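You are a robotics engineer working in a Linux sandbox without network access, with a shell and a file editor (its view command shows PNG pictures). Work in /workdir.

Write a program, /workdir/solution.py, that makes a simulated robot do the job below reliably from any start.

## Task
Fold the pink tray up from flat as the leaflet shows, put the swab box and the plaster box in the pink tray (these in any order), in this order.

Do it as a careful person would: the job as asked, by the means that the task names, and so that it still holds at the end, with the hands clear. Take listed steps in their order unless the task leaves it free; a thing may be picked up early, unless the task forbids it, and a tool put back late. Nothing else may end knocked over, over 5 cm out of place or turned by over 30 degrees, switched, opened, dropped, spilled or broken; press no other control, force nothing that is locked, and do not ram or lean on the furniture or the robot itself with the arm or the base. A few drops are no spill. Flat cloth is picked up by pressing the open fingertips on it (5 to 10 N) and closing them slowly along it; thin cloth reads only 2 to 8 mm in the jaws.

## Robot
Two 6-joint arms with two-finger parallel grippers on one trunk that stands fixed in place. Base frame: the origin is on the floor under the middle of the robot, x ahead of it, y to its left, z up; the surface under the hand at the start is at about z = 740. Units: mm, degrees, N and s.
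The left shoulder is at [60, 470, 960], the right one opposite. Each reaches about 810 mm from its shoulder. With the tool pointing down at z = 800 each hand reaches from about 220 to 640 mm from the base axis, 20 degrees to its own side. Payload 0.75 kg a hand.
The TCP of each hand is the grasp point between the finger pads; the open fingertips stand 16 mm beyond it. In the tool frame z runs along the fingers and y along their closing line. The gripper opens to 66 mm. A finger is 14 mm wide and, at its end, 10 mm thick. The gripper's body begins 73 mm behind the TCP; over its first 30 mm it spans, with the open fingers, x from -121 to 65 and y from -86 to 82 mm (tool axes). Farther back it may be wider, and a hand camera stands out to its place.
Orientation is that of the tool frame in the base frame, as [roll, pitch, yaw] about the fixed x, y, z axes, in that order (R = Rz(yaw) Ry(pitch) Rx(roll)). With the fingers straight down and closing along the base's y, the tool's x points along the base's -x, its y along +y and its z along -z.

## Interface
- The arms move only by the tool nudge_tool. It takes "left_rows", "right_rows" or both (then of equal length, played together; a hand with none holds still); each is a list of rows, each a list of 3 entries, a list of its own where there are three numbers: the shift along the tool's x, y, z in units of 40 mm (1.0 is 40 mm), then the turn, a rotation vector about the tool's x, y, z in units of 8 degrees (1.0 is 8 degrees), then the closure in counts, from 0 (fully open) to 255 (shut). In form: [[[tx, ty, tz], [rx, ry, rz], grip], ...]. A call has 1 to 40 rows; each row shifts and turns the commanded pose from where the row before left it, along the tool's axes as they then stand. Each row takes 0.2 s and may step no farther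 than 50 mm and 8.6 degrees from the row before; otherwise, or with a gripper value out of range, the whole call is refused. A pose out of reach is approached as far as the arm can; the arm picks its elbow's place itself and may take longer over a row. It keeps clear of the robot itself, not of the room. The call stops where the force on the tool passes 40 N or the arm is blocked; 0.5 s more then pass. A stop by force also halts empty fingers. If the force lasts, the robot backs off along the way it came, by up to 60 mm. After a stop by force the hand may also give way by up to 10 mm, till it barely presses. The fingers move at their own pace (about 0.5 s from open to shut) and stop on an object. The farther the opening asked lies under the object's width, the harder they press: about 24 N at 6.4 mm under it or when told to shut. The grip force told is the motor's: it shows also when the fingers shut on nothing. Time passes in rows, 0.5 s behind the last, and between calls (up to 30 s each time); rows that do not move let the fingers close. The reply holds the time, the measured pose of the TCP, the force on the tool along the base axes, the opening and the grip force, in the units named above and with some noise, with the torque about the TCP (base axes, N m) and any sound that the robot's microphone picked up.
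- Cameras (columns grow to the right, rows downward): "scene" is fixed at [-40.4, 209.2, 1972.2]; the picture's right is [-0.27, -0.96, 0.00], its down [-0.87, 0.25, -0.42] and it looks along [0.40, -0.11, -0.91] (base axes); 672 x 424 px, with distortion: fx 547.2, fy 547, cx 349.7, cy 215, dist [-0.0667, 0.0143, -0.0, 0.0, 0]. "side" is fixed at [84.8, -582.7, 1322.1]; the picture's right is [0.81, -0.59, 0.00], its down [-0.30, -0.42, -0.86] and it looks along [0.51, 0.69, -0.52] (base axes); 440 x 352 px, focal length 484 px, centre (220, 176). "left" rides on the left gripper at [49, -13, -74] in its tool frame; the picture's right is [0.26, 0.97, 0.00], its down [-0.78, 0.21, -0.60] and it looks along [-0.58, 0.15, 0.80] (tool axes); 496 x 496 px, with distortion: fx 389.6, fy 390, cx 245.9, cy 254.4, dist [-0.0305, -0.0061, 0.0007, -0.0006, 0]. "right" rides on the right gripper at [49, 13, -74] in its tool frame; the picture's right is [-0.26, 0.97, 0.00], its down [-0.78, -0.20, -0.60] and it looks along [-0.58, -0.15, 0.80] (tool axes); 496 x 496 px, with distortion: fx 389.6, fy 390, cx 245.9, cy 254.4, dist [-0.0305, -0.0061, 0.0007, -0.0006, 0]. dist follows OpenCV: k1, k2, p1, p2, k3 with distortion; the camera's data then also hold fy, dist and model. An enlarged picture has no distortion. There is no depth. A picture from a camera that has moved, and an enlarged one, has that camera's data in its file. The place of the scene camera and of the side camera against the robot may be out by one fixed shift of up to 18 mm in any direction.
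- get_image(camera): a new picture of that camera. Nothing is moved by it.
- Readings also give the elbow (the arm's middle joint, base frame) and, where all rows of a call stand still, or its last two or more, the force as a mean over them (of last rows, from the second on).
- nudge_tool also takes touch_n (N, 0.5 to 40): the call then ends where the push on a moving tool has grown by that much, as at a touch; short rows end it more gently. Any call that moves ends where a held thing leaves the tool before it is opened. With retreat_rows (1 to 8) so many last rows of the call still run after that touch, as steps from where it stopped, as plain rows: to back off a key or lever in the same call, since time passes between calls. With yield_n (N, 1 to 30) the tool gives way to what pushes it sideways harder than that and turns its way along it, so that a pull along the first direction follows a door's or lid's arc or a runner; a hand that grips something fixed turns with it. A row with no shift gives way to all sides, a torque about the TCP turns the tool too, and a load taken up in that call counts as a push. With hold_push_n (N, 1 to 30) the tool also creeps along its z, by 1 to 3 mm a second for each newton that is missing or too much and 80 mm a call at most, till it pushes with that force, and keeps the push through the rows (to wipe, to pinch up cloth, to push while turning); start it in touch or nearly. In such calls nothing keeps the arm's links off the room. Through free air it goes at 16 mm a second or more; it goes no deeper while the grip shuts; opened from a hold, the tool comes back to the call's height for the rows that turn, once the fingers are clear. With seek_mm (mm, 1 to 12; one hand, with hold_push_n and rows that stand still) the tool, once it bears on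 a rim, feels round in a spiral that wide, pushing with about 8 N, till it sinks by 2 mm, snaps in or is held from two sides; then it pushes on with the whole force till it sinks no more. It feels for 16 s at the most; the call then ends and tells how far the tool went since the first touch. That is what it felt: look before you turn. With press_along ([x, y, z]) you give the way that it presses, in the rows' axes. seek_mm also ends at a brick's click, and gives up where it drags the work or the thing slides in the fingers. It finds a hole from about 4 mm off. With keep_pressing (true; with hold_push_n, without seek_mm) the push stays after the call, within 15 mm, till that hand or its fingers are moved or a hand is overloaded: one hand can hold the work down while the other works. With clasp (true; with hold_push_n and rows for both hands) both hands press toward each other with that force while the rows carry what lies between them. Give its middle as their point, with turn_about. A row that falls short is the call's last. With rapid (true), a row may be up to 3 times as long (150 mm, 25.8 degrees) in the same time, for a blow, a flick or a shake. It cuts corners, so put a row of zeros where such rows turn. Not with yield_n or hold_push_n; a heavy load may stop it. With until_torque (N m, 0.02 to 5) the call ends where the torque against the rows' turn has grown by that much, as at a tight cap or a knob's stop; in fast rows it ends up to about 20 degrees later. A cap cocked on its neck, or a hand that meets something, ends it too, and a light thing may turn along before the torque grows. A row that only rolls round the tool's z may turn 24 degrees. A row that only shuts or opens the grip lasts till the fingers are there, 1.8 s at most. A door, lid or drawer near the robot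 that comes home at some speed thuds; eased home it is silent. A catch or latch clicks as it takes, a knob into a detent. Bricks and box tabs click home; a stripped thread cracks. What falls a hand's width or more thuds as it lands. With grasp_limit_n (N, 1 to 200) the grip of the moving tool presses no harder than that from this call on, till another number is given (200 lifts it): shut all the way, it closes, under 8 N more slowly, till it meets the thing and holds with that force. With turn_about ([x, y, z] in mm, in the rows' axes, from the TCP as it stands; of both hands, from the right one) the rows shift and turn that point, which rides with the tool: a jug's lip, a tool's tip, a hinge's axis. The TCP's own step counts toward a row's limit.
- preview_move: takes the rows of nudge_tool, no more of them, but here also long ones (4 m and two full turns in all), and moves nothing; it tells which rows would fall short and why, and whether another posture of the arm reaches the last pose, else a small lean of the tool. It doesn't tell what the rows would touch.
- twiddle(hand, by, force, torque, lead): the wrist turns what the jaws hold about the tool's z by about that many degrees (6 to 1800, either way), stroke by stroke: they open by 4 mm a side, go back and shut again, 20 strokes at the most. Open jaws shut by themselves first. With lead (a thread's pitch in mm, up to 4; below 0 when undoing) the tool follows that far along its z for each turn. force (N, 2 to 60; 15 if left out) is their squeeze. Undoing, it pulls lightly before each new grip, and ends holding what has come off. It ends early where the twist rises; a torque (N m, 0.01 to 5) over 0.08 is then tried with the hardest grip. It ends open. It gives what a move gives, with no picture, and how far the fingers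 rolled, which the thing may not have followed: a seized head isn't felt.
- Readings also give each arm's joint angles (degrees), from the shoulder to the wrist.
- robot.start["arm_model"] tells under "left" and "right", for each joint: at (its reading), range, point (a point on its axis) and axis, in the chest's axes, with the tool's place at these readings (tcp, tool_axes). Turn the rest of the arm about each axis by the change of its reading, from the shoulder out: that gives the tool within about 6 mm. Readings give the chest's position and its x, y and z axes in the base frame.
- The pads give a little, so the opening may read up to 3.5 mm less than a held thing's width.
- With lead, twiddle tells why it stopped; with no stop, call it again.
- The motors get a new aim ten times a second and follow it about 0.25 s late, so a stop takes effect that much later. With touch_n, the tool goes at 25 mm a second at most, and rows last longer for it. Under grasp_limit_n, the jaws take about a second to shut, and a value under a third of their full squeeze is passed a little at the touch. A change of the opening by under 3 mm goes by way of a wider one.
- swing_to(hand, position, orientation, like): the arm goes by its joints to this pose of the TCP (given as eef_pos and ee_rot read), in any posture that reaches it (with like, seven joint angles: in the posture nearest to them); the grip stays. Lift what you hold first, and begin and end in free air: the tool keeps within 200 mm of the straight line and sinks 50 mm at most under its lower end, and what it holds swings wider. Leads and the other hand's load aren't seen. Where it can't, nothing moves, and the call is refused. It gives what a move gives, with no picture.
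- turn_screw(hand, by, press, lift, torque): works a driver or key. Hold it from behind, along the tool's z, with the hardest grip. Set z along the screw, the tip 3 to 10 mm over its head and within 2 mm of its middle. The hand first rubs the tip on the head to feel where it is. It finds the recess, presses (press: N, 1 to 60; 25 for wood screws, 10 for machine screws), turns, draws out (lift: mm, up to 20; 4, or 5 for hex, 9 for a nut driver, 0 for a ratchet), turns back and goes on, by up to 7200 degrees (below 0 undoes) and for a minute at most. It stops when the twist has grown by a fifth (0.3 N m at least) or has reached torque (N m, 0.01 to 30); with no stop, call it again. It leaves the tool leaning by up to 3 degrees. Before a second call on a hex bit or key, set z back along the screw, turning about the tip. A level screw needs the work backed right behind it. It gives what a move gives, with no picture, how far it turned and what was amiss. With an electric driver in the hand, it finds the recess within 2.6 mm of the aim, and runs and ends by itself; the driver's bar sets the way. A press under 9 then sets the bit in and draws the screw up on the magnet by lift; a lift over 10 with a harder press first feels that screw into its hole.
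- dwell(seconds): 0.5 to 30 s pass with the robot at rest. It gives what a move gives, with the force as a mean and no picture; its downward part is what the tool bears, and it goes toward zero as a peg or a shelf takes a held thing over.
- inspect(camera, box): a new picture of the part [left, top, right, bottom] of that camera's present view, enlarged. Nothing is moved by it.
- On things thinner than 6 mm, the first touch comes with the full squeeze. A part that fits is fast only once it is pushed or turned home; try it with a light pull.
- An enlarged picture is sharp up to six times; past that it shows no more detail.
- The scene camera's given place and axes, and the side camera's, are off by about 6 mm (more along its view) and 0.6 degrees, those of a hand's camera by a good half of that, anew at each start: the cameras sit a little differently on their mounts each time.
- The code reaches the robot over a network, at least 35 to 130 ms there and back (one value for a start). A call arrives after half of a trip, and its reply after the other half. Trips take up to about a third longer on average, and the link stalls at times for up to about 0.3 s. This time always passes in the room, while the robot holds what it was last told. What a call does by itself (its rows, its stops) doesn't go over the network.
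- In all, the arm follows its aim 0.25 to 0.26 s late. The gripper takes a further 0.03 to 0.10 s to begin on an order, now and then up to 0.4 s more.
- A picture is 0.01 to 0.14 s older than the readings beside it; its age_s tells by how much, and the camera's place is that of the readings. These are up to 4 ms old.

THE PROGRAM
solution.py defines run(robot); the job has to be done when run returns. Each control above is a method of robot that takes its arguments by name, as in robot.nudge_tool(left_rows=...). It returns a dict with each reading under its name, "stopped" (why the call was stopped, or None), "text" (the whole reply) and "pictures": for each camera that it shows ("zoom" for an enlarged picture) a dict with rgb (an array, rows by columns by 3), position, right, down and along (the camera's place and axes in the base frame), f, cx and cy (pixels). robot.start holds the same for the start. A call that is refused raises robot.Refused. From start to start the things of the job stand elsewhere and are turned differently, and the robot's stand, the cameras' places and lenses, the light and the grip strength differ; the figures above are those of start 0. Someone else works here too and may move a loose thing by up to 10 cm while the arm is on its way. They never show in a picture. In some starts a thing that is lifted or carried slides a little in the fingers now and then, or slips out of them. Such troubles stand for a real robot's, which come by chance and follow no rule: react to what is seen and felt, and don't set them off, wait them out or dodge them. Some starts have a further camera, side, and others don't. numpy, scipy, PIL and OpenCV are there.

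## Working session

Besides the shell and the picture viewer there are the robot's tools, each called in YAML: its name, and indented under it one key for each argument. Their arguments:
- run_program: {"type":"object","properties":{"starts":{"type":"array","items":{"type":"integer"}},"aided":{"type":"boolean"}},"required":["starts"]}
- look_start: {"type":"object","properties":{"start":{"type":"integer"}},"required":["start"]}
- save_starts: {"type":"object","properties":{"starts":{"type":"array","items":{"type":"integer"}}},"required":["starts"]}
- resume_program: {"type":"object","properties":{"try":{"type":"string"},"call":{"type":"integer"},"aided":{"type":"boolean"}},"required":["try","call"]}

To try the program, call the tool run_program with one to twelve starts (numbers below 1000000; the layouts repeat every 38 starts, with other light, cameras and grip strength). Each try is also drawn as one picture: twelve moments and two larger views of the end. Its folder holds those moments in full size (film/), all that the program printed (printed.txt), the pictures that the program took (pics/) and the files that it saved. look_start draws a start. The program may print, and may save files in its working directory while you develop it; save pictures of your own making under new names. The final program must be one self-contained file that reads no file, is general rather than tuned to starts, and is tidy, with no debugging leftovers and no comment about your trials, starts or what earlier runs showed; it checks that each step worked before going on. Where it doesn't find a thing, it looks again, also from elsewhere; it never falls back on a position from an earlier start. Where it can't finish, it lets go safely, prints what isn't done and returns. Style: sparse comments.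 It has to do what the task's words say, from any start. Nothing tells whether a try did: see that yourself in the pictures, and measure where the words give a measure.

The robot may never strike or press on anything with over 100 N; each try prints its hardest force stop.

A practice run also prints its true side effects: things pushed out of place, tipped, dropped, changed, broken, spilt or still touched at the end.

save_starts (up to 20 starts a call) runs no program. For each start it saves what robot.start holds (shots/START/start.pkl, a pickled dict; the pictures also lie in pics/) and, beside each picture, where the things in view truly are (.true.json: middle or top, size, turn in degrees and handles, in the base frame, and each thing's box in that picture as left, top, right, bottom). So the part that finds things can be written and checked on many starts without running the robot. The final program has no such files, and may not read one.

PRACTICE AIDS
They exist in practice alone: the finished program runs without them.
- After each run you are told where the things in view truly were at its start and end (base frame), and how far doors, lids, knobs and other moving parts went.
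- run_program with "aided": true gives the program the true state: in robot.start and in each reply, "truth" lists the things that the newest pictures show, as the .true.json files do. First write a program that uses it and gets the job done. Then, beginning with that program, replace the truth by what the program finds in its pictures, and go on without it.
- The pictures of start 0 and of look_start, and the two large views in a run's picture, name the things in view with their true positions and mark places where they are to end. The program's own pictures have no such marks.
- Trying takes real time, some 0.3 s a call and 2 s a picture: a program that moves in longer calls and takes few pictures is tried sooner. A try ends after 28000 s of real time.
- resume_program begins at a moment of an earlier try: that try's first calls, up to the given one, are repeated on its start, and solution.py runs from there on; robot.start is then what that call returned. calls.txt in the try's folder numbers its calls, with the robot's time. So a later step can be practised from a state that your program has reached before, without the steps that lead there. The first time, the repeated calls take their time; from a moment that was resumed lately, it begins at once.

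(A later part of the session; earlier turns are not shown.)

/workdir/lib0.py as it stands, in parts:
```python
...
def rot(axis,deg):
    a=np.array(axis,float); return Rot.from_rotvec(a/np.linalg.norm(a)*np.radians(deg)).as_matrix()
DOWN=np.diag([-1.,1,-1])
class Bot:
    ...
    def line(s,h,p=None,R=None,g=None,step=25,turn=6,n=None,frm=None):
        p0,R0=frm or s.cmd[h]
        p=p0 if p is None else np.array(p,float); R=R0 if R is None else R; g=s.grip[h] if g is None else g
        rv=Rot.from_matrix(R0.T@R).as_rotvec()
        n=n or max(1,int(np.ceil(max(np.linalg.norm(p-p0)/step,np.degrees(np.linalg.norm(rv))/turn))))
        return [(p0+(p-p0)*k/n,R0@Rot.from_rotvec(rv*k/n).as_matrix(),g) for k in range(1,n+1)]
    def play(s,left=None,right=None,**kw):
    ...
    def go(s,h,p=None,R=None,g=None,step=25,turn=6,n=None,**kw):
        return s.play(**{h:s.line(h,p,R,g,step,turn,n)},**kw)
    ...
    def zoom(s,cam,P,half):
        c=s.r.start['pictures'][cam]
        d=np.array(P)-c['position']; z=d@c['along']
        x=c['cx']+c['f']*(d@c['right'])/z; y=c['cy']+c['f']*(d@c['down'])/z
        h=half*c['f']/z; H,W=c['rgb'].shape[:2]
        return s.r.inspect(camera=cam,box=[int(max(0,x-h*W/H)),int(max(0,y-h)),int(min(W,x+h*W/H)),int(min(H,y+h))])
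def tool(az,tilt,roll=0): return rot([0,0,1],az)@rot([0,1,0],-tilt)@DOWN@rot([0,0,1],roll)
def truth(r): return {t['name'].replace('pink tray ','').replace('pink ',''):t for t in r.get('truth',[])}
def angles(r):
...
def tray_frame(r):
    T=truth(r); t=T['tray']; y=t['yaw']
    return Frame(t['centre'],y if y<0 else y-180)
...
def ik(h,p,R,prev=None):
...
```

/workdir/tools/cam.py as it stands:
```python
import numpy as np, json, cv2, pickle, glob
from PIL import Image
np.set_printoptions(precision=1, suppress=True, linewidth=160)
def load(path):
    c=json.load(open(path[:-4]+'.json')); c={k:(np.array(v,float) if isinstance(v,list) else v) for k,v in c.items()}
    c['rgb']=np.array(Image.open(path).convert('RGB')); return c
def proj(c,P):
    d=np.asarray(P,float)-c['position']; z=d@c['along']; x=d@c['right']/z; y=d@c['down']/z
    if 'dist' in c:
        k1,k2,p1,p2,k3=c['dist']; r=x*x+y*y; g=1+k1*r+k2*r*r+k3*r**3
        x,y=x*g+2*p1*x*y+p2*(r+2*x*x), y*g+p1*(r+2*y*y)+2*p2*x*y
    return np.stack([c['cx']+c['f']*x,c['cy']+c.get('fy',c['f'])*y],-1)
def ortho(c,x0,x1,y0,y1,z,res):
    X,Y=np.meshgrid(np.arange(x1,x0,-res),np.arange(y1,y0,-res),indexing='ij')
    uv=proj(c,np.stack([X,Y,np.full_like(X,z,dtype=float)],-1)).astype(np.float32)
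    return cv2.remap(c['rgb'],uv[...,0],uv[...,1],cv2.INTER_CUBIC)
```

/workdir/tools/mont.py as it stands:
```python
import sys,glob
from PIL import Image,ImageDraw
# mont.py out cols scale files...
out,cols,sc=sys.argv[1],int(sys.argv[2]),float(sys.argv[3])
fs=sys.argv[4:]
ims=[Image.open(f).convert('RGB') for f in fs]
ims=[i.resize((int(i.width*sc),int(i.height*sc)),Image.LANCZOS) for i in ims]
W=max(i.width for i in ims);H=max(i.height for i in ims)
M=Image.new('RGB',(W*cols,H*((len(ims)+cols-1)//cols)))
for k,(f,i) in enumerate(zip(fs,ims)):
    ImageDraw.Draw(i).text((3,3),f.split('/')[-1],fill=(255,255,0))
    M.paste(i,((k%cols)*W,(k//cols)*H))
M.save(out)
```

View /workdir/view/z.png

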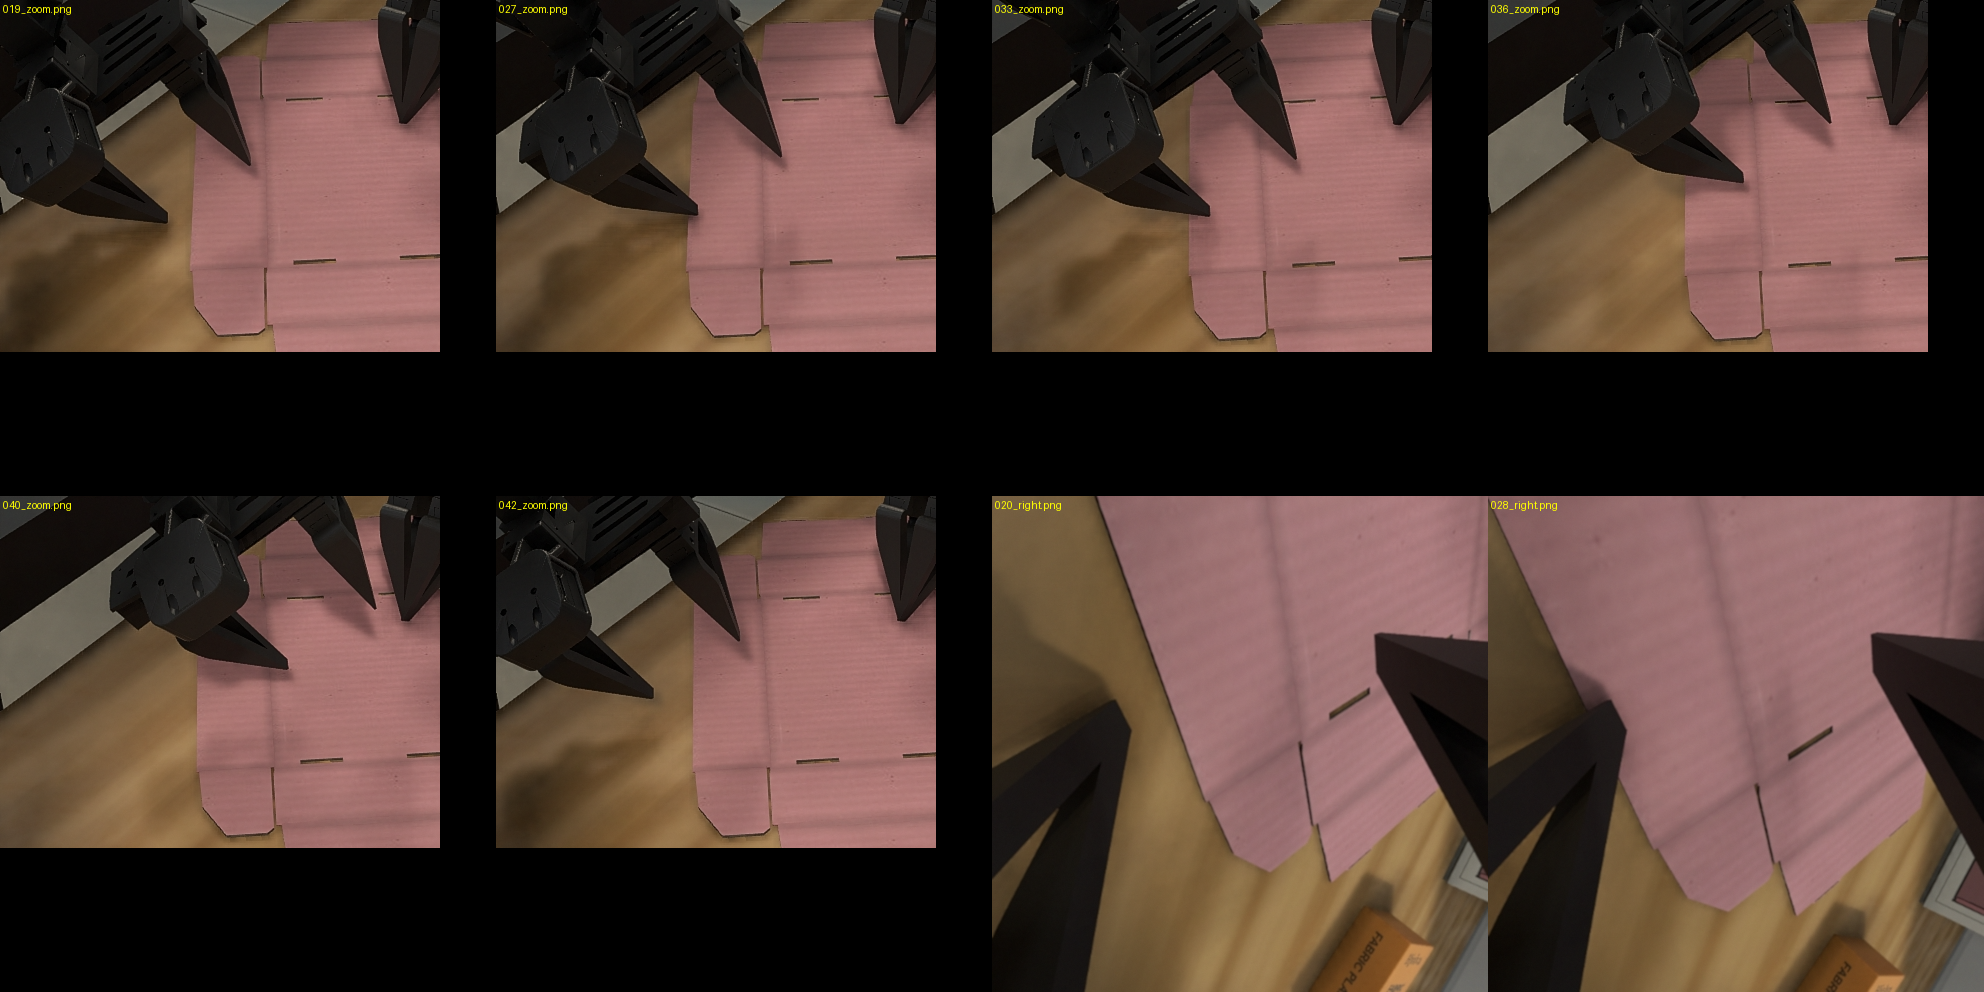

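```bash
cd /workdir
python3 - <<'E'
import sys; sys.path.insert(0,'tools')
from cam import *
rows=[]
for s in range(0,38,3):
    out=[]
    for cam in('scene','left','right'):
        c=load(f'shots/{s}/pics/000_{cam}.png')
        im=cv2.GaussianBlur(c['rgb'],(0,0),1).astype(np.float32)+4
        R,G,B=im[...,0],im[...,1],im[...,2]
        a=np.log(R/G); b=np.log(B/G)
        ok=(im.max(2)>45)
        H,_,_=np.histogram2d(b[ok],a[ok],bins=150,range=[[-1,.5],[-.5,1]])
        out.append((255*np.log1p(H)/np.log1p(H).max())[::-1].astype(np.uint8))
    rows.append(np.vstack(out))
im=cv2.cvtColor(np.hstack(rows),cv2.COLOR_GRAY2RGB)
for k in range(3): im[k*150+50,:,0]=160
im[:,50::150,0]=160
Image.fromarray(im).save('view/a.png')
E
python3 tools/mont.py view/z.png 6 0.6 shots/{1,2,3,5,6,8}/pics/000_left.png shots/{2,3,5,6,8,10}/pics/000_right.png
```

```text
(no output)
```

View /workdir/view/a.png

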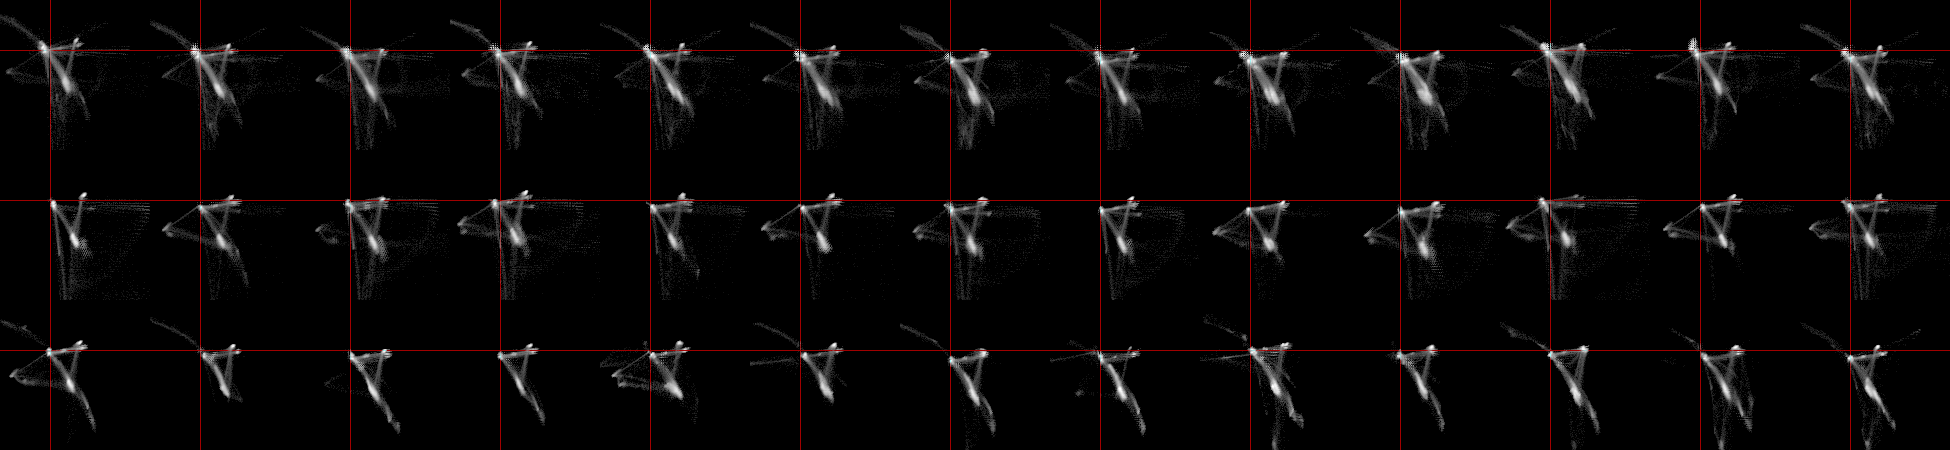

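View /workdir/view/z.png

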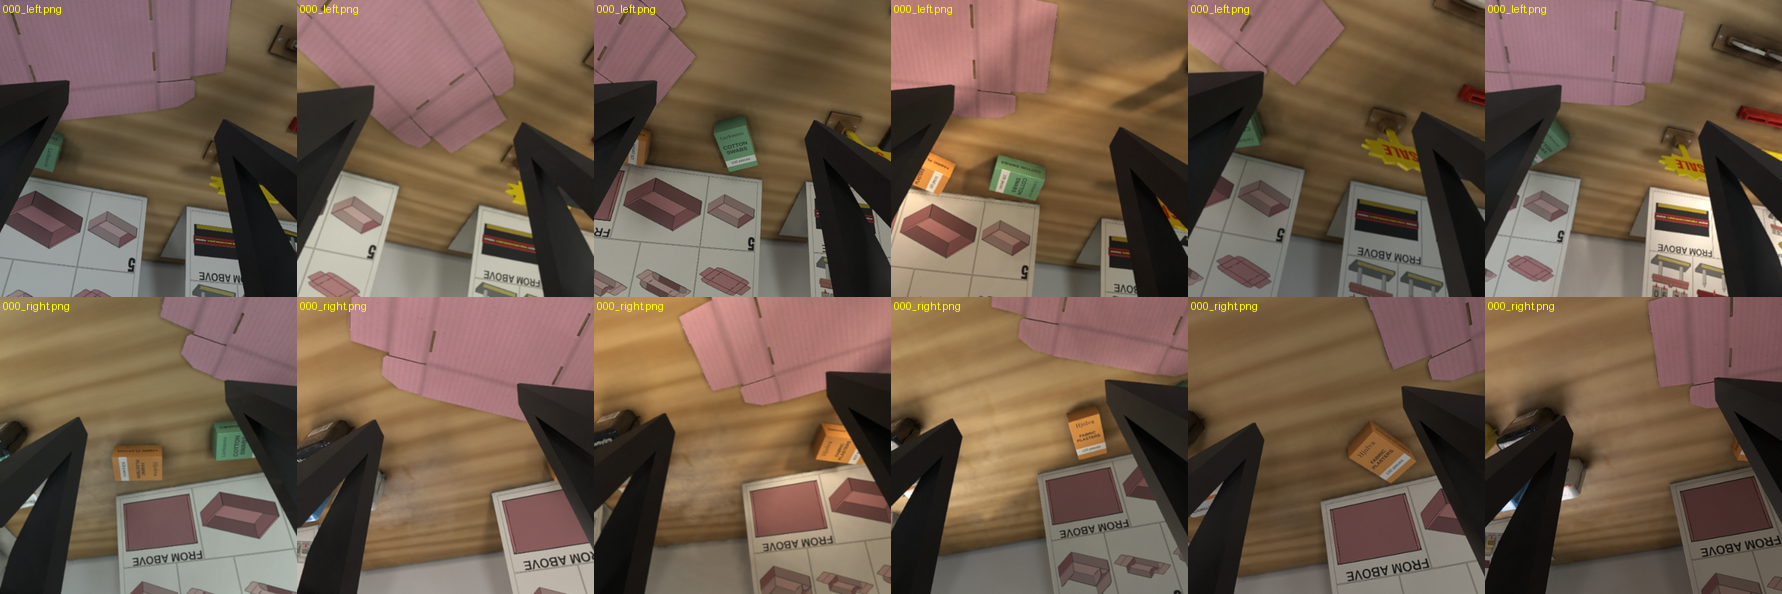

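```bash
cd /workdir; cat > tools/tru.py <<'E'
import json,glob,numpy as np
def things(s):
    th={}
    for f in glob.glob(f'/workdir/shots/{s}/pics/*.true.json'):
        for t in json.load(open(f))['things']: th[t['name']]=t
    return th
def frame(th):
    t=th['pink tray']; c=np.array(t['centre'][:2]); y=t['yaw']; y=y if y<0 else y-180
    a=np.radians(y); u=np.array([np.cos(a),np.sin(a)]); num=den=0
    for n,p in th.items():
        if n.startswith('pink tray') and 'wall' in n and ('left' in n or 'right' in n):
            for k in('centre','pivot'):
                d=np.array(p[k][:2])-c; l=d@u; num+=l*(u[0]*d[1]-u[1]*d[0]); den+=l*l
    return c,y+(np.degrees(num/den) if den else 0)
E
python3 - <<'E'
import sys; sys.path.insert(0,'tools')
from tru import *
np.set_printoptions(precision=2,suppress=True)
D={}
for s in range(38):
    th=things(s); c,y=frame(th); a=np.radians(y); M=np.array([[np.cos(a),np.sin(a)],[-np.sin(a),np.cos(a)]])
    for n,p in th.items():
        if n.startswith('pink tray '):
            k=n.replace('left ','').replace('right ','').replace('front ','').replace('back ','')
            for f in('centre','pivot','handles','top'):
                if f in p:
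                    q=np.array(p[f]).reshape(-1,3)[0]; D.setdefault((k,f),[]).append(np.abs(M@(q[:2]-c)))
for k,v in sorted(D.items()): print(k,np.mean(v,0),np.std(v,0),len(v))
E
```

```text
('pink tray ear', 'centre') [115.05  83.03] [0.47 0.41] 117
('pink tray ear', 'handles') [137.43  79.05] [0.43 0.4 ] 117
('pink tray ear', 'pivot') [88.41 84.97] [0.38 0.36] 117
('pink tray inner wall', 'centre') [165.67   0.31] [0.46 0.23] 66
('pink tray inner wall', 'handles') [180.96   0.33] [0.43 0.23] 66
('pink tray inner wall', 'pivot') [142.54   0.36] [0.41 0.22] 66
('pink tray inside', 'top') [0.42 4.  ] [0.24 0.29] 38
('pink tray outer wall', 'centre') [114.51   0.29] [0.45 0.21] 72
('pink tray outer wall', 'pivot') [90.78  0.34] [0.45 0.21] 72
('pink tray wall', 'centre') [ 0.35 84.59] [0.25 0.48] 52
('pink tray wall', 'pivot') [ 0.37 60.95] [0.22 0.36] 52
('pink tray wall top', 'centre') [140.27   0.27] [0.4  0.21] 68
('pink tray wall top', 'pivot') [137.73   0.3 ] [0.44 0.22] 68
```

```bash
cd /workdir; cat > vis0.py <<'E'
import numpy as np, cv2
from scipy.spatial.transform import Rotation as Rot
from scipy import ndimage as ndi
Q=np.array([(0,108.2),(89.0,108.2),(89.0,106.6),(121,104.6),(145.9,91),(145.9,67.3),(142,63.5),(138.7,63.5),(138.7,59),(188.8,55.7),(188.8,44.5),(190.8,42.5),(190.8,22.5),(188.8,20.5),(188.8,0)])
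SLOT=np.array([(84.8,19.7),(88.5,19.7),(88.5,45.4),(84.8,45.4),(84.8,19.7)])[::-1]
def _segs():
    A=[];B=[]
    for su in(1,-1):
        for sv in(1,-1):
            for P in(Q,SLOT):
                P=(P*[su,sv])[::su*sv]; A+=list(P[:-1]); B+=list(P[1:])
    return np.array(A),np.array(B)
SA,SB=_segs(); SL=np.linalg.norm(SB-SA,axis=1); SD=(SB-SA)/SL[:,None]; SN=np.stack([-SD[:,1],SD[:,0]],1)
def chroma(rgb,s=0.8):
    im=cv2.GaussianBlur(rgb.astype(np.float32),(0,0),s)+4
    return np.log(im[...,0]/im[...,1]),np.log(im[...,2]/im[...,1]),im
def classes(rgb):
    a,b,im=chroma(rgb)
    lit=im[...,0]>38
    p=(a>.17)&(a<.55)&(b>-.15)&(b<.25)&lit
    pa,pb=(np.median(a[p]),np.median(b[p])) if p.sum()>200 else (.3,0)
    pink=(a>pa-.13)&(a<pa+.3)&(b>pb-.19)&lit
    wood=(b<pb-.24)&(a>0.05)&(a<.5)&(im[...,0]>25)
    return pink,wood,im
def rays(c,uv):
    K=np.array([[c['f'],0,c['cx']],[0,c.get('fy',c['f']),c['cy']],[0,0,1.]])
    n=cv2.undistortPoints(np.asarray(uv,float).reshape(-1,1,2),K,np.array(c['dist'],float) if 'dist' in c else None).reshape(-1,2)
    return np.c_[n,np.ones(len(n))]
def axes(c):
    U,_,V=np.linalg.svd(np.stack([c['right'],c['down'],c['along']],1)); return U@V
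def rim_points(c,step=2):
    pink,wood,im=classes(c['rgb'])
    pink=ndi.binary_opening(pink,iterations=2)
    cs,_=cv2.findContours(pink.astype(np.uint8),cv2.RETR_LIST,cv2.CHAIN_APPROX_NONE)
    cs=[k[::step,0] for k in cs if len(k)>25]
    if not cs: return np.zeros((0,2)),np.zeros((0,2))
    P=np.concatenate(cs)
    g=cv2.GaussianBlur(pink.astype(np.float32),(0,0),2); gy,gx=np.gradient(g)
    N=-np.stack([gx[P[:,1],P[:,0]],gy[P[:,1],P[:,0]]],1); N/=np.linalg.norm(N,axis=1,keepdims=True)+1e-9
    t=np.arange(-6,6.01,.5); S=P[:,None]+t[None,:,None]*N[:,None]; co=[S[...,1],S[...,0]]
    H,W=pink.shape
    ok=(ndi.map_coordinates(wood.astype(np.float32),co,order=0)[:,16:].mean(1)>.45)&(P.min(1)>6)&(P[:,0]<W-7)&(P[:,1]<H-7)
    B=ndi.map_coordinates(im[...,2],co,order=1); d=np.maximum(B[:,:-1]-B[:,1:],0)
    k=np.argmax(d[:,3:-5],1)+3; w=d*(np.abs(np.arange(d.shape[1])[None]-k[:,None])<=3); w=w*w
    off=(w*(t[:-1]+.25)).sum(1)/(w.sum(1)+1e-9)
    return (P+off[:,None]*N)[ok],N[ok]
def on_plane(p,R,r,z=1.6):
    d=r@R.T; s=(z-p[2])/np.minimum(d[:,2],-1e-3); return p[:2]+s[:,None]*d[:,:2],s
def nearest(X,Nn):
    d=X[:,None]-SA[None]; t=np.clip((d*SD).sum(2),0,SL); e=np.linalg.norm(d-t[...,None]*SD,axis=2)
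    e=e+200*(Nn@SN.T<.3); k=e.argmin(1); return k,e[np.arange(len(k)),k]
def fit_cam(c,p0,R0,sp=12,sr=4,pts=None):
    """camera pose in the tray frame (z=0 table)"""
    P,N=pts or rim_points(c); r=rays(c,P); r2=rays(c,P+N)
    p,R=p0.copy(),R0.copy(); x=np.zeros(6); W=np.r_[[1/sp]*3,[1/np.radians(sr)]*3]
    def pose(x): return p0+x[:3],Rot.from_rotvec(x[3:]).as_matrix()@R0
    for sc in(40,30,20,14,10,7,5,3,2,1.5,1,.8,.8,.8):
        X,_=on_plane(*pose(x),r); X2,_=on_plane(*pose(x),r2); D=X2-X
        k,e=nearest(X,D/np.linalg.norm(D,axis=1,keepdims=True)); px=np.maximum((D*SN[k]).sum(1),.3*np.linalg.norm(D,axis=1))
        res=lambda x:((on_plane(*pose(x),r)[0]-SA[k])*SN[k]).sum(1)/px
        f=res(x); J=np.stack([(res(x+1e-5*np.eye(6)[i])-f)/1e-5 for i in range(6)],1)
        w=1/(1+(e/px/sc)**2)**2/(sc*sc*8)
        Hs=J.T@(J*w[:,None])+np.diag(W*W); x=x-np.linalg.solve(Hs,J.T@(w*f)+W*W*x)
    inl=e/px<1.5
    return *pose(x),dict(n=len(P),inl=int(inl.sum()),rms=float(np.sqrt(np.mean(f[inl]**2))) if inl.any() else 9,cov=np.linalg.inv(Hs),P=P,ok=inl,X=X)
E
python3 - <<'E'
import sys; sys.path.insert(0,'tools')
from cam import *; from tru import *; from vis0 import *; from lib0 import rot
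ims=[]
for s in range(0,38,2):
    c0,yaw=frame(things(s)); Rt=rot([0,0,1],yaw); ct=np.r_[c0,740]
    for cam in('scene','left','right'):
        c=load(f'shots/{s}/pics/000_{cam}.png'); R0=Rt.T@axes(c); p0=Rt.T@(c['position']-ct)
        pts=rim_points(c)
        if len(pts[0])<60: continue
        p,R,i=fit_cam(c,p0,R0,pts=pts)
        sd=np.sqrt(np.diag(i['cov']))
        if cam!='scene' : print(s,cam,i['n'],i['inl'],round(i['rms'],2),'dp',Rt@(p-p0),'dr',Rt@np.degrees(Rot.from_matrix(R@R0.T).as_rotvec()),'sd',sd[:3],np.degrees(sd[3:]))
E
```

```text
0 left 219 148 0.19 dp [ 0.9 -2.9 -5.5] dr [-2.4 -0.6  3.1] sd [5.  7.8 3.8] [1.5 0.9 0.3]
0 right 145 138 0.5 dp [ 5.9 -3.5 -2.6] dr [-3.5 -1.4  1.8] sd [8.3 9.2 7.4] [1.4 1.2 0.4]
2 left 265 252 0.38 dp [-1.2 -7.   0.5] dr [-0.9 -1.8  5.2] sd [4.2 4.5 2.2] [0.7 0.5 0.3]
2 right 102 97 0.24 dp [-2.7 -2.3  6.6] dr [-1.1  0.5 -0.4] sd [ 9.9 10.3  5.5] [1.7 1.6 0.5]
4 left 276 233 0.34 dp [-1.6 -1.2 -4.2] dr [-2.   0.3  3. ] sd [6.9 6.5 2.7] [1.1 1.1 0.6]
4 right 137 123 0.6 dp [-7.9  2.3  7.9] dr [ 1.7  2.9 -4.7] sd [9.7 7.3 5.2] [1.2 1.6 0.4]
6 left 148 119 0.31 dp [ 2.1  0.8 -3. ] dr [-0.9 -0.3  1.6] sd [6.8 9.2 4.8] [1.5 1.  0.5]
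6 right 190 187 0.18 dp [-1.   2.6  1.8] dr [ 0.9  0.  -2.7] sd [ 6.  10.2  4. ] [1.5 0.8 0.2]
8 left 191 176 0.34 dp [-2.2  2.6  4.3] dr [1.3 1.  0.3] sd [7.8 9.2 3.8] [1.3 1.  0.5]
8 right 178 142 0.53 dp [-9.4  0.7 -4.1] dr [ 1.8 -0.4 -2.5] sd [7.4 6.1 4.8] [1.1 1.4 0.4]
10 left 213 212 0.38 dp [-2.2  7.1  4.2] dr [-2.3  3.6  0.7] sd [5.5 7.9 4.1] [1.1 0.7 0.3]
10 right 159 122 0.56 dp [-7.4 -0.6 -2. ] dr [ 0.3 -0.8 -2. ] sd [8.9 7.3 5.7] [1.3 1.5 0.3]
12 left 202 183 0.23 dp [ 1.9 -1.6 -2.9] dr [ 2.3 -2.  -1.5] sd [9.  8.5 4.4] [1.4 1.3 0.5]
12 right 134 112 0.44 dp [-4.2 -0.3  4.5] dr [ 3.  -0.  -0.3] sd [7.3 8.6 6.6] [1.6 1.3 0.4]
14 left 233 229 0.31 dp [2.3 8.3 0.8] dr [ 4.   0.6 -6.5] sd [4.2 6.5 3.6] [1.  0.5 0.3]
14 right 204 185 0.38 dp [-2.3 -0.3  3.1] dr [ 1.1  0.7 -0.6] sd [6.2 6.9 4.9] [1.1 0.9 0.3]
16 right 214 159 0.32 dp [ 3.2 -3.8 -1. ] dr [ 0.6 -1.2  3.6] sd [6.6 5.1 4. ] [1.  1.2 0.3]
18 left 183 170 0.23 dp [-0.6 -7.   3.8] dr [-1.3  1.  -0.4] sd [ 6.9 10.4  4.5] [1.5 0.9 0.2]
18 right 214 205 0.34 dp [-0.9 -4.5  0.2] dr [-1.   3.5  0.6] sd [7.2 4.9 5.7] [0.8 1.  0.3]
20 left 242 172 0.36 dp [ 1.1 -3.  -4.3] dr [ 0.3 -1.9  0.7] sd [6.6 7.7 3.5] [1.3 1.  0.6]
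22 left 286 276 0.34 dp [-4.6  0.8  2.2] dr [-1.4  0.9 -0.1] sd [4.4 3.7 5.4] [0.8 0.6 0.2]
24 left 151 133 0.43 dp [-1.7  4.6  2.4] dr [-0.8  1.   0.6] sd [5.2 7.3 4.9] [1.3 0.8 0.3]
24 right 211 151 0.2 dp [-3.   2.3  8.4] dr [ 1.5  0.7 -0.8] sd [ 9.5 10.1  4.7] [1.9 1.6 0.5]
26 left 86 74 0.06 dp [-0.3 -0.1 -0.1] dr [-0.   0.2 -2.5] sd [11.2 10.5 11.7] [1.9 1.7 0.3]
26 right 160 123 0.4 dp [-0.1 -1.6  2.5] dr [ 0.4 -1.   1.7] sd [8.7 4.7 4.6] [0.9 1.5 0.3]
28 right 207 192 0.39 dp [-5.8  2.7  5.2] dr [ 1.4 -0.2 -5.3] sd [4.3 6.1 5. ] [1.  0.6 0.3]
30 right 205 198 0.39 dp [-1.3 -4.7  0.2] dr [0.8 1.4 2.2] sd [6.4 5.4 7. ] [1.  0.9 0.3]
32 left 173 157 0.47 dp [ 1.2 -2.5 -1.7] dr [ 1.4 -1.5 -0.4] sd [6.6 8.6 4.6] [1.3 0.9 0.4]
32 right 131 126 0.4 dp [-1.8 -0.1  2.5] dr [ 0.6  0.  -2.8] sd [8.2 9.9 7. ] [1.6 1.3 0.4]
34 left 80 67 0.49 dp [-0.9 -0.6 -0.8] dr [-0.3  0.8 -0.6] sd [10.2  9.5  8. ] [1.8 1.9 0.6]
34 right 239 216 0.26 dp [-3.5  7.   0.7] dr [ 0.2 -3.2 -1.2] sd [6.5 4.6 2.3] [0.7 0.8 0.3]
36 left 148 146 0.4 dp [ 0.2 -1.4 -4.2] dr [ 1.2 -1.1  2.9] sd [ 9.3 10.1  5. ] [1.4 1.3 0.4]
36 right 108 104 0.44 dp [ 0.3 -2.3  0.5] dr [-1.6 -0.5 -0.4] sd [10.1 10.1  6.6] [1.5 1.5 0.5]
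```

```bash
cd /workdir; cat > solution.py <<'E'
import sys,os,pickle; sys.path.insert(0,'/workdir')
from lib0 import *
def run(robot):
    sys.stdout=open('log.txt','w',buffering=1)
    b=Bot(robot); F=tray_frame(robot.start); h='right'
    b.go('left',[350,400,1000],DOWN)
    def lag(tag):
        q=np.delete(b.last[h+'_joint angles'],2); c=ik(h,*b.cmd[h]); m=ik(h,*b.pose(h))
        with np.printoptions(precision=2): print(tag,'cmd-q',c-m,'fk',m-q,'F',b.last[h+'_contact_force'])
    P=np.array([370,-100,860.]); b.go(h,P,DOWN,255); lag('0')
    for d in ([40,0,0],[-40,0,0],[0,40,0],[0,-40,0],[0,0,40],[0,0,-40]):
        b.go(h,P+d,step=10); lag(d); b.go(h,P,step=10); lag('back')
    tip=np.array([0,0,16.]); rec=[]
    for g,tp,Rs in ((255,tip,[('x',a,rot([1,0,0],a)@DOWN) for a in(-20,-10,0,10,20,30,38)]+[('y',a,rot([0,1,0],a)@DOWN) for a in(-30,-15,15,30)]),(0,np.array([0,-33,16.]),[('ox',a,rot([1,0,0],a)@DOWN) for a in(5,15,30,45)])):
      for nm,a,R in Rs:
        T=F(160,0,0)
        b.go(h,T+[0,0,40]-R@tp,R,g,step=15); b.go(h,T+[0,0,-7]-R@tp,step=5)
        p,Rm=b.pose(h); print(nm,a,'tip',p+Rm@tp-T,'F',b.last[h+'_contact_force'],b.last[h+'_ee_rot'])
        b.go(h,T+[0,0,-11]-R@tp,step=5)
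        p,Rm=b.pose(h); print('     ','tip',p+Rm@tp-T,'F',b.last[h+'_contact_force'])
        rec.append((nm,a,b.last,robot.get_image(camera=h)['pictures'][h]))
        if nm=='ox' or a in(0,38): b.zoom('side',T+[0,0,15],35)
        b.go(h,T+[0,0,40]-R@tp,step=15)
    pickle.dump(rec,open('rec.pkl','wb'))
E
```

```text
(no output)
```

run_program:
  starts: [35]
  aided: true

```text
start 35: the program ran to its end; ended at 112 s after 95 calls; force stops 0; side effects: none; picture: runs/007_start35/film.png
truly, at the start (base frame, mm): pink tray middle [347.0, 49.0, 741.0], turned -86.0 degrees; swab box middle [551.0, 192.0, 758.0], turned -23.0 degrees; pink tray inside top [351.0, 49.0, 742.0], turned -86.0 degrees; plaster box middle [548.0, -106.0, 758.0], turned -126.0 degrees; pink tray left outer wall middle [340.0, 163.0, 741.0], turned to 0.0 degrees (shut 90.0, open 0.0); pink tray left back ear middle [423.0, 169.0, 741.0], turned to 0.0 degrees (shut 90.0, open 0.0); pink tray left wall top middle [339.0, 189.0, 741.0], turned to 0.0 degrees (shut 90.0, open 0.0); pink tray left inner wall middle [337.0, 214.0, 741.0], turned to 0.0 degrees (shut 90.0, open 0.0); pink tray left front ear middle [257.0, 158.0, 741.0], turned to 0.0 degrees (shut 90.0, open 0.0); pink tray back wall middle [432.0, 54.0, 741.0], turned to -0.0 degrees (shut 90.0, open 0.0); pink tray front wall middle [263.0, 43.0, 741.0], turned to 0.0 degrees (shut 90.0, open 0.0); sale burst middle [480.0, 425.0, 812.0], turned -90.0 degrees; pink tray right front ear middle [272.0, -71.0, 741.0], turned to 0.0 degrees (shut 90.0, open 0.0); pink tray right outer wall middle [354.0, -66.0, 741.0], turned to 0.0 degrees (shut 90.0, open 0.0); pink tray right wall top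 middle [356.0, -91.0, 741.0], turned to 0.0 degrees (shut 90.0, open 0.0); pink tray right inner wall middle [358.0, -117.0, 741.0], turned to 0.0 degrees (shut 90.0, open 0.0)
truly, at the end (base frame, mm): pink tray middle [348.0, 35.0, 741.0], turned -91.0 degrees; swab box middle [551.0, 192.0, 758.0], turned -23.0 degrees; pink tray inside top [352.0, 35.0, 742.0], turned -91.0 degrees; plaster box middle [548.0, -106.0, 758.0], turned -126.0 degrees; pink tray right wall top middle [346.0, -105.0, 741.0], turned to -0.1 degrees (shut 90.0, open 0.0); pink tray right outer wall middle [346.0, -79.0, 741.0], turned to -0.0 degrees (shut 90.0, open 0.0); pink tray right inner wall middle [345.0, -131.0, 741.0], turned to 0.1 degrees (shut 90.0, open 0.0); pink tray right back ear middle [429.0, -81.0, 741.0], turned to 0.0 degrees (shut 90.0, open 0.0); pink tray right front ear middle [263.0, -79.0, 741.0], turned to 0.0 degrees (shut 90.0, open 0.0); pink tray back wall middle [432.0, 34.0, 741.0], turned to 0.0 degrees (shut 90.0, open 0.0); pink tray front wall middle [263.0, 36.0, 741.0], turned to 0.0 degrees (shut 90.0, open 0.0); sale burst middle [480.0, 425.0, 812.0], turned -90.0 degrees; black travel pack middle [427.0, -320.0, 776.0], turned 94.0 degrees; figure two tile middle [287.0, 452.0, 776.0], turned -90.0 degrees; pink tray left outer wall middle [349.0, 149.0, 741.0], turned to 0.0 degrees (shut 90.0, open 0.0); figure seven tile middle [287.0, 519.0, 776.0], turned -90.0 degrees
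truly, parts that move: pink tray left outer wall turns from 90 (shut) to 0 (open) degrees: 0 at the start, 0 to 0 on the way, 0 at the end; pink tray left back ear turns from 90 (shut) to 0 (open) degrees: 0 at the start, 0 to 0 on the way, 0 at the end; pink tray left wall top turns from 90 (shut) to 0 (open) degrees: 0 at the start, 0 to 0 on the way, 0 at the end; pink tray left inner wall turns from 90 (shut) to 0 (open) degrees: 0 at the start, 0 to 0 on the way, 0 at the end; pink tray left front ear turns from 90 (shut) to 0 (open) degrees: 0 at the start, 0 to 0 on the way, 0 at the end; pink tray back wall turns from 90 (shut) to 0 (open) degrees: -0 at the start, -0 to -0 on the way, 0 at the end; pink tray front wall turns from 90 (shut) to 0 (open) degrees: 0 at the start, 0 to 0 on the way, 0 at the end; pink tray right front ear turns from 90 (shut) to 0 (open) degrees: 0 at the start, 0 to 0 on the way, 0 at the end
```

```bash
cd /workdir; cut -c1-150 runs/007_start35/log.txt; python3 tools/mont.py view/z.png 6 0.75 runs/007_start35/pics/*zoom.png; python3 - <<'E'
import pickle,sys; sys.path.insert(0,'tools')
from vis0 import *; from lib0 import *
for nm,a,r,c in pickle.load(open('runs/007_start35/rec.pkl','rb')):
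    F=tray_frame(r); R0=F.R.T@axes(c); p0=F.R.T@(c['position']-F.c)
    pts=rim_points(c)
    if len(pts[0])<30: continue
    p,R,i=fit_cam(c,p0,R0,pts=pts); sd=np.sqrt(np.diag(i['cov']))
    tp=np.array([0,-33*(nm=='ox'),16]); Rm=rpy(r['right_ee_rot']); tip=F.R.T@(np.array(r['right_eef_pos'])+Rm@tp-F.c)
    print(nm,a,i['inl'],i['n'],'tip true',p+R@R0.T@(tip-p0),'read',tip,'dr',F.R@np.degrees(Rot.from_matrix(R@R0.T).as_rotvec()),'sd',sd[:3])
E
```

```text
0 cmd-q [-0.33  0.78  0.42  0.07 -0.5  -0.55] fk [-0.03 -0.04  0.1  -0.07 -0.17  0.1 ] F [0.8, 1.8, 0.2]
[40, 0, 0] cmd-q [-0.08  0.64 -0.43 -0.36  0.29 -0.06] fk [-0.03  0.03 -0.03 -0.04  0.    0.05] F [-3.2, -4.1, -0.4]
back cmd-q [ 0.2  -1.62  0.45 -0.36 -0.15  0.36] fk [ 0.04 -0.04 -0.02 -0.04 -0.02  0.09] F [3.0, 3.4, -1.1]
[-40, 0, 0] cmd-q [ 0.27 -1.45  0.44 -0.44 -0.14  0.48] fk [ 0.01 -0.01 -0.    0.04 -0.03  0.  ] F [3.2, 3.3, -1.0]
back cmd-q [-0.13  0.77 -0.62 -0.34  0.38 -0.09] fk [-0.03  0.07 -0.05 -0.06  0.05  0.13] F [-3.6, -4.2, 0.0]
[0, 40, 0] cmd-q [ 0.2   0.82 -0.77 -0.39  0.43  0.33] fk [ 0.01 -0.01  0.1  -0.01 -0.07 -0.02] F [-2.9, -4.5, 0.1]
back cmd-q [-0.08 -1.61  0.6  -0.36 -0.31 -0.02] fk [ 0.02  0.05 -0.08 -0.04  0.05  0.06] F [3.0, 3.7, -1.2]
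[0, -40, 0] cmd-q [-0.05 -1.44  0.48 -0.36 -0.16  0.03] fk [ 0.04 -0.01 -0.02 -0.04 -0.05  0.16] F [3.3, 3.6, -0.9]
back cmd-q [ 0.17  0.72 -0.6  -0.34  0.4   0.31] fk [ 0.07  0.02 -0.07 -0.06  0.03  0.13] F [-2.5, -3.5, -1.1]
[0, 0, 40] cmd-q [ 0.11 -1.58 -0.31 -0.37  0.29  0.25] fk [ 0.03  0.03  0.04 -0.03  0.04  0.1 ] F [-0.3, -0.5, -2.1]
back cmd-q [ 0.11  0.63  0.44 -0.38 -0.2   0.26] fk [ 0.04  0.01  0.08 -0.02 -0.07  0.08] F [0.9, 0.1, 1.4]
[0, 0, -40] cmd-q [ 0.12  0.65  0.5  -0.4  -0.27  0.32] fk [ 0.02 -0.02  0.02  0.   -0.08  0.02] F [0.1, 0.6, 1.1]
back cmd-q [ 0.1  -1.53 -0.4  -0.39  0.32  0.27] fk [ 0.05 -0.03  0.02 -0.01 -0.09  0.07] F [0.1, 0.1, -1.8]
x -20 tip [1.3 1.9 5.5] F [-4.7, -5.6, 11.5] [-160.3, 0.1, -179.8]
      tip [1.6 2.1 5.3] F [-6.2, -7.5, 16.0]
x -10 tip [0.7 5.6 3. ] F [-1.0, 0.6, 4.2] [-170.8, 0.2, -179.8]
      tip [0.9 5.7 2.7] F [-2.9, -2.2, 11.1]
x 0 tip [1.4 4.7 1.8] F [-0.2, 0.3, 3.0] [179.4, 0.3, 179.7]
      tip [1.7 5.  1.6] F [-2.6, -2.9, 9.1]
x 10 tip [1.  4.6 2.6] F [-0.3, -0.9, 3.0] [169.2, 0.1, 179.9]
      tip [1.5 5.5 1.8] F [-2.5, -3.8, 9.6]
x 20 tip [1.  4.9 4.2] F [-0.5, -1.8, 5.0] [159.2, 0.1, -179.9]
      tip [1.5 5.6 3.6] F [-1.8, -3.2, 9.1]
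x 30 tip [0.  5.1 6.8] F [-4.1, -6.0, 12.1] [148.9, 0.1, -179.8]
      tip [1.1 6.2 6.9] F [-7.5, -9.0, 19.5]
x 38 tip [ 1.1  6.6 10. ] F [-7.9, -7.9, 18.1] [140.4, 0.6, 180.0]
      tip [1.7 7.6 9.9] F [-10.7, -12.5, 24.7]
y -30 tip [2.7 1.8 5.3] F [-3.5, -5.5, 10.6] [179.2, 30.9, 179.3]
      tip [4.1 3.2 5. ] F [-4.9, -6.0, 16.7]
y -15 tip [0.1 2.2 2.3] F [-3.5, -5.2, 8.0] [179.4, 15.3, 179.9]
      tip [1.1 3.6 2.2] F [-5.3, -5.8, 11.5]
y 15 tip [0.2 2.5 5.2] F [-4.0, -6.0, 10.0] [179.3, -14.8, -179.7]
      tip [1.  3.7 5.1] F [-6.3, -7.0, 15.4]
y 30 tip [0.1 3.3 9.2] F [-5.5, -7.4, 14.8] [179.2, -30.1, -179.6]
      tip [0.4 3.6 9.1] F [-6.1, -8.1, 19.5]
ox 5 tip [2.6 3.8 2.4] F [-0.2, -0.9, 4.9] [174.3, 0.4, 179.8]
      tip [3.1 4.3 2.1] F [-1.3, -2.7, 9.9]
ox 15 tip [1.9 4.6 3.7] F [-0.7, -1.3, 4.1] [164.2, 0.4, -180.0]
      tip [2.3 5.4 2.9] F [-1.1, -2.7, 11.3]
ox 30 tip [1.9 6.5 6.3] F [-2.0, -4.3, 11.7] [148.6, 0.5, -179.8]
      tip [2.2 7.  5.8] F [-5.2, -8.7, 18.9]
ox 45 tip [ 2.2  6.1 11.3] F [-7.6, -10.5, 21.0] [133.3, 0.4, 179.6]
      tip [ 3.   7.  11.1] F [-10.9, -14.5, 25.7]
x -20 55 113 tip true [150.6  -0.1   1.7] read [158.9   0.7   5.3] dr [1.  1.5 1.6] sd [6.1 6.7 6.3]
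x -10 66 84 tip true [146.1  -1.2  -1.9] read [153.3   0.4   2.7] dr [0.5 2.3 2.9] sd [8.2 6.8 8.7]
x 0 66 108 tip true [142.7   7.    0.1] read [151.1   4.9   1.6] dr [ 1.  -0.2  1.9] sd [6.4 2.4 0.6]
x 10 73 129 tip true [143.7   8.6  -3.1] read [149.7   5.8   1.8] dr [ 0.4 -1.3  2.5] sd [6.6 3.7 2.9]
x 20 79 133 tip true [143.3  11.   -1.3] read [147.6   7.9   3.6] dr [-0.2 -2.6  2.7] sd [6.1 2.  3.2]
x 30 83 122 tip true [145.5  10.1   0.7] read [146.8   9.1   6.9] dr [-1.  -2.4  1.8] sd [5.1 1.8 4.7]
x 38 72 106 tip true [146.2   5.2   4.9] read [146.4   6.8   9.9] dr [-0.9 -1.7  2.2] sd [2.6 3.  3.2]
y -30 8 60 tip true [144.1   7.3   7.8] read [150.7   7.    5. ] dr [ 0.5 -0.9  1.7] sd [8.6 9.8 8.9]
y -15 36 88 tip true [139.8   5.3   2. ] read [150.3   5.    2.2] dr [0.9 1.5 1.3] sd [5.1 2.4 1.8]
y 15 82 155 tip true [142.4   6.1   1.1] read [149.    7.5   5.1] dr [0.7 0.8 2.6] sd [7.1 5.4 0.6]
y 30 113 184 tip true [144.5   5.8   3.4] read [151.1   5.9   9.1] dr [ 1.1 -2.6  2.2] sd [7.  1.  0.3]
ox 5 176 270 tip true [145.6  16.   -2.9] read [149.5   8.7   2.1] dr [ 2.  -1.9  3.8] sd [2.1 7.1 3.7]
ox 15 166 277 tip true [137.9   9.2   6.8] read [146.4  10.    2.9] dr [ 1.  -1.5  3.4] sd [2.4 2.3 3.3]
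ox 30 216 293 tip true [142.    9.8  10.5] read [142.6  12.4   5.8] dr [ 0.4 -1.8  3.2] sd [1.5 1.  0.9]
ox 45 234 360 tip true [142.6   9.7   8.4] read [142.4  13.6  11.1] dr [-2.1 -2.4  1.1] sd [0.4 0.9 0.6]
```

View /workdir/view/z.png

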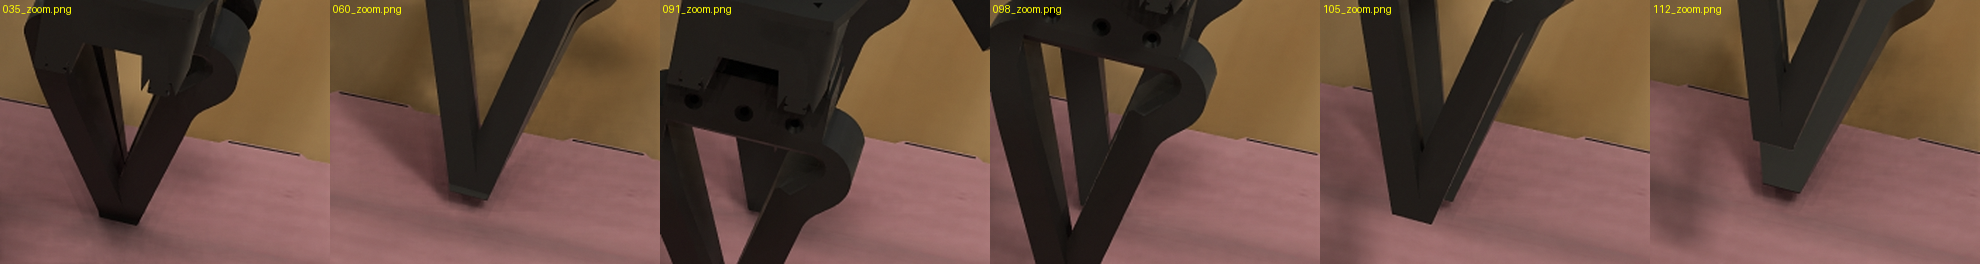

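```bash
cd /workdir
cat > solution.py <<'E'
import sys,os,pickle; sys.path.insert(0,'/workdir')
from lib0 import *
def run(robot):
    sys.stdout=open('log.txt','w',buffering=1)
    b=Bot(robot); rng=np.random.default_rng(1); rec=[]
    b.play(left=b.line('left',[350,200,950],DOWN),right=b.line('right',[350,-200,950],DOWN))
    for k in range(50):
        w={}; pre={}
        for h,s in(('left',1),('right',-1)):
            while True:
                p=np.array([rng.uniform(280,480),s*rng.uniform(110,220),rng.uniform(880,920)]); R=tool(-s*rng.uniform(50,110),rng.uniform(0,30),0)
                R=R@rot([0,0,1],-s*rng.uniform(50,100)); q=ik(h,p,R)
                if q is not None and q[2]>40 and abs(q[5])<150 and q[4]>15: break
            w[h]=b.line(h,p,R,n=10); pre[h]=ik(h,*w[h][6][:2])
        b.play(**w)
        for h in w: rec.append((h,ik(h,*b.cmd[h]),ik(h,*b.pose(h)),pre[h],b.last[h+'_contact_force']))
    pickle.dump(rec,open('rec.pkl','wb'))
E
```

```text
(no output)
```

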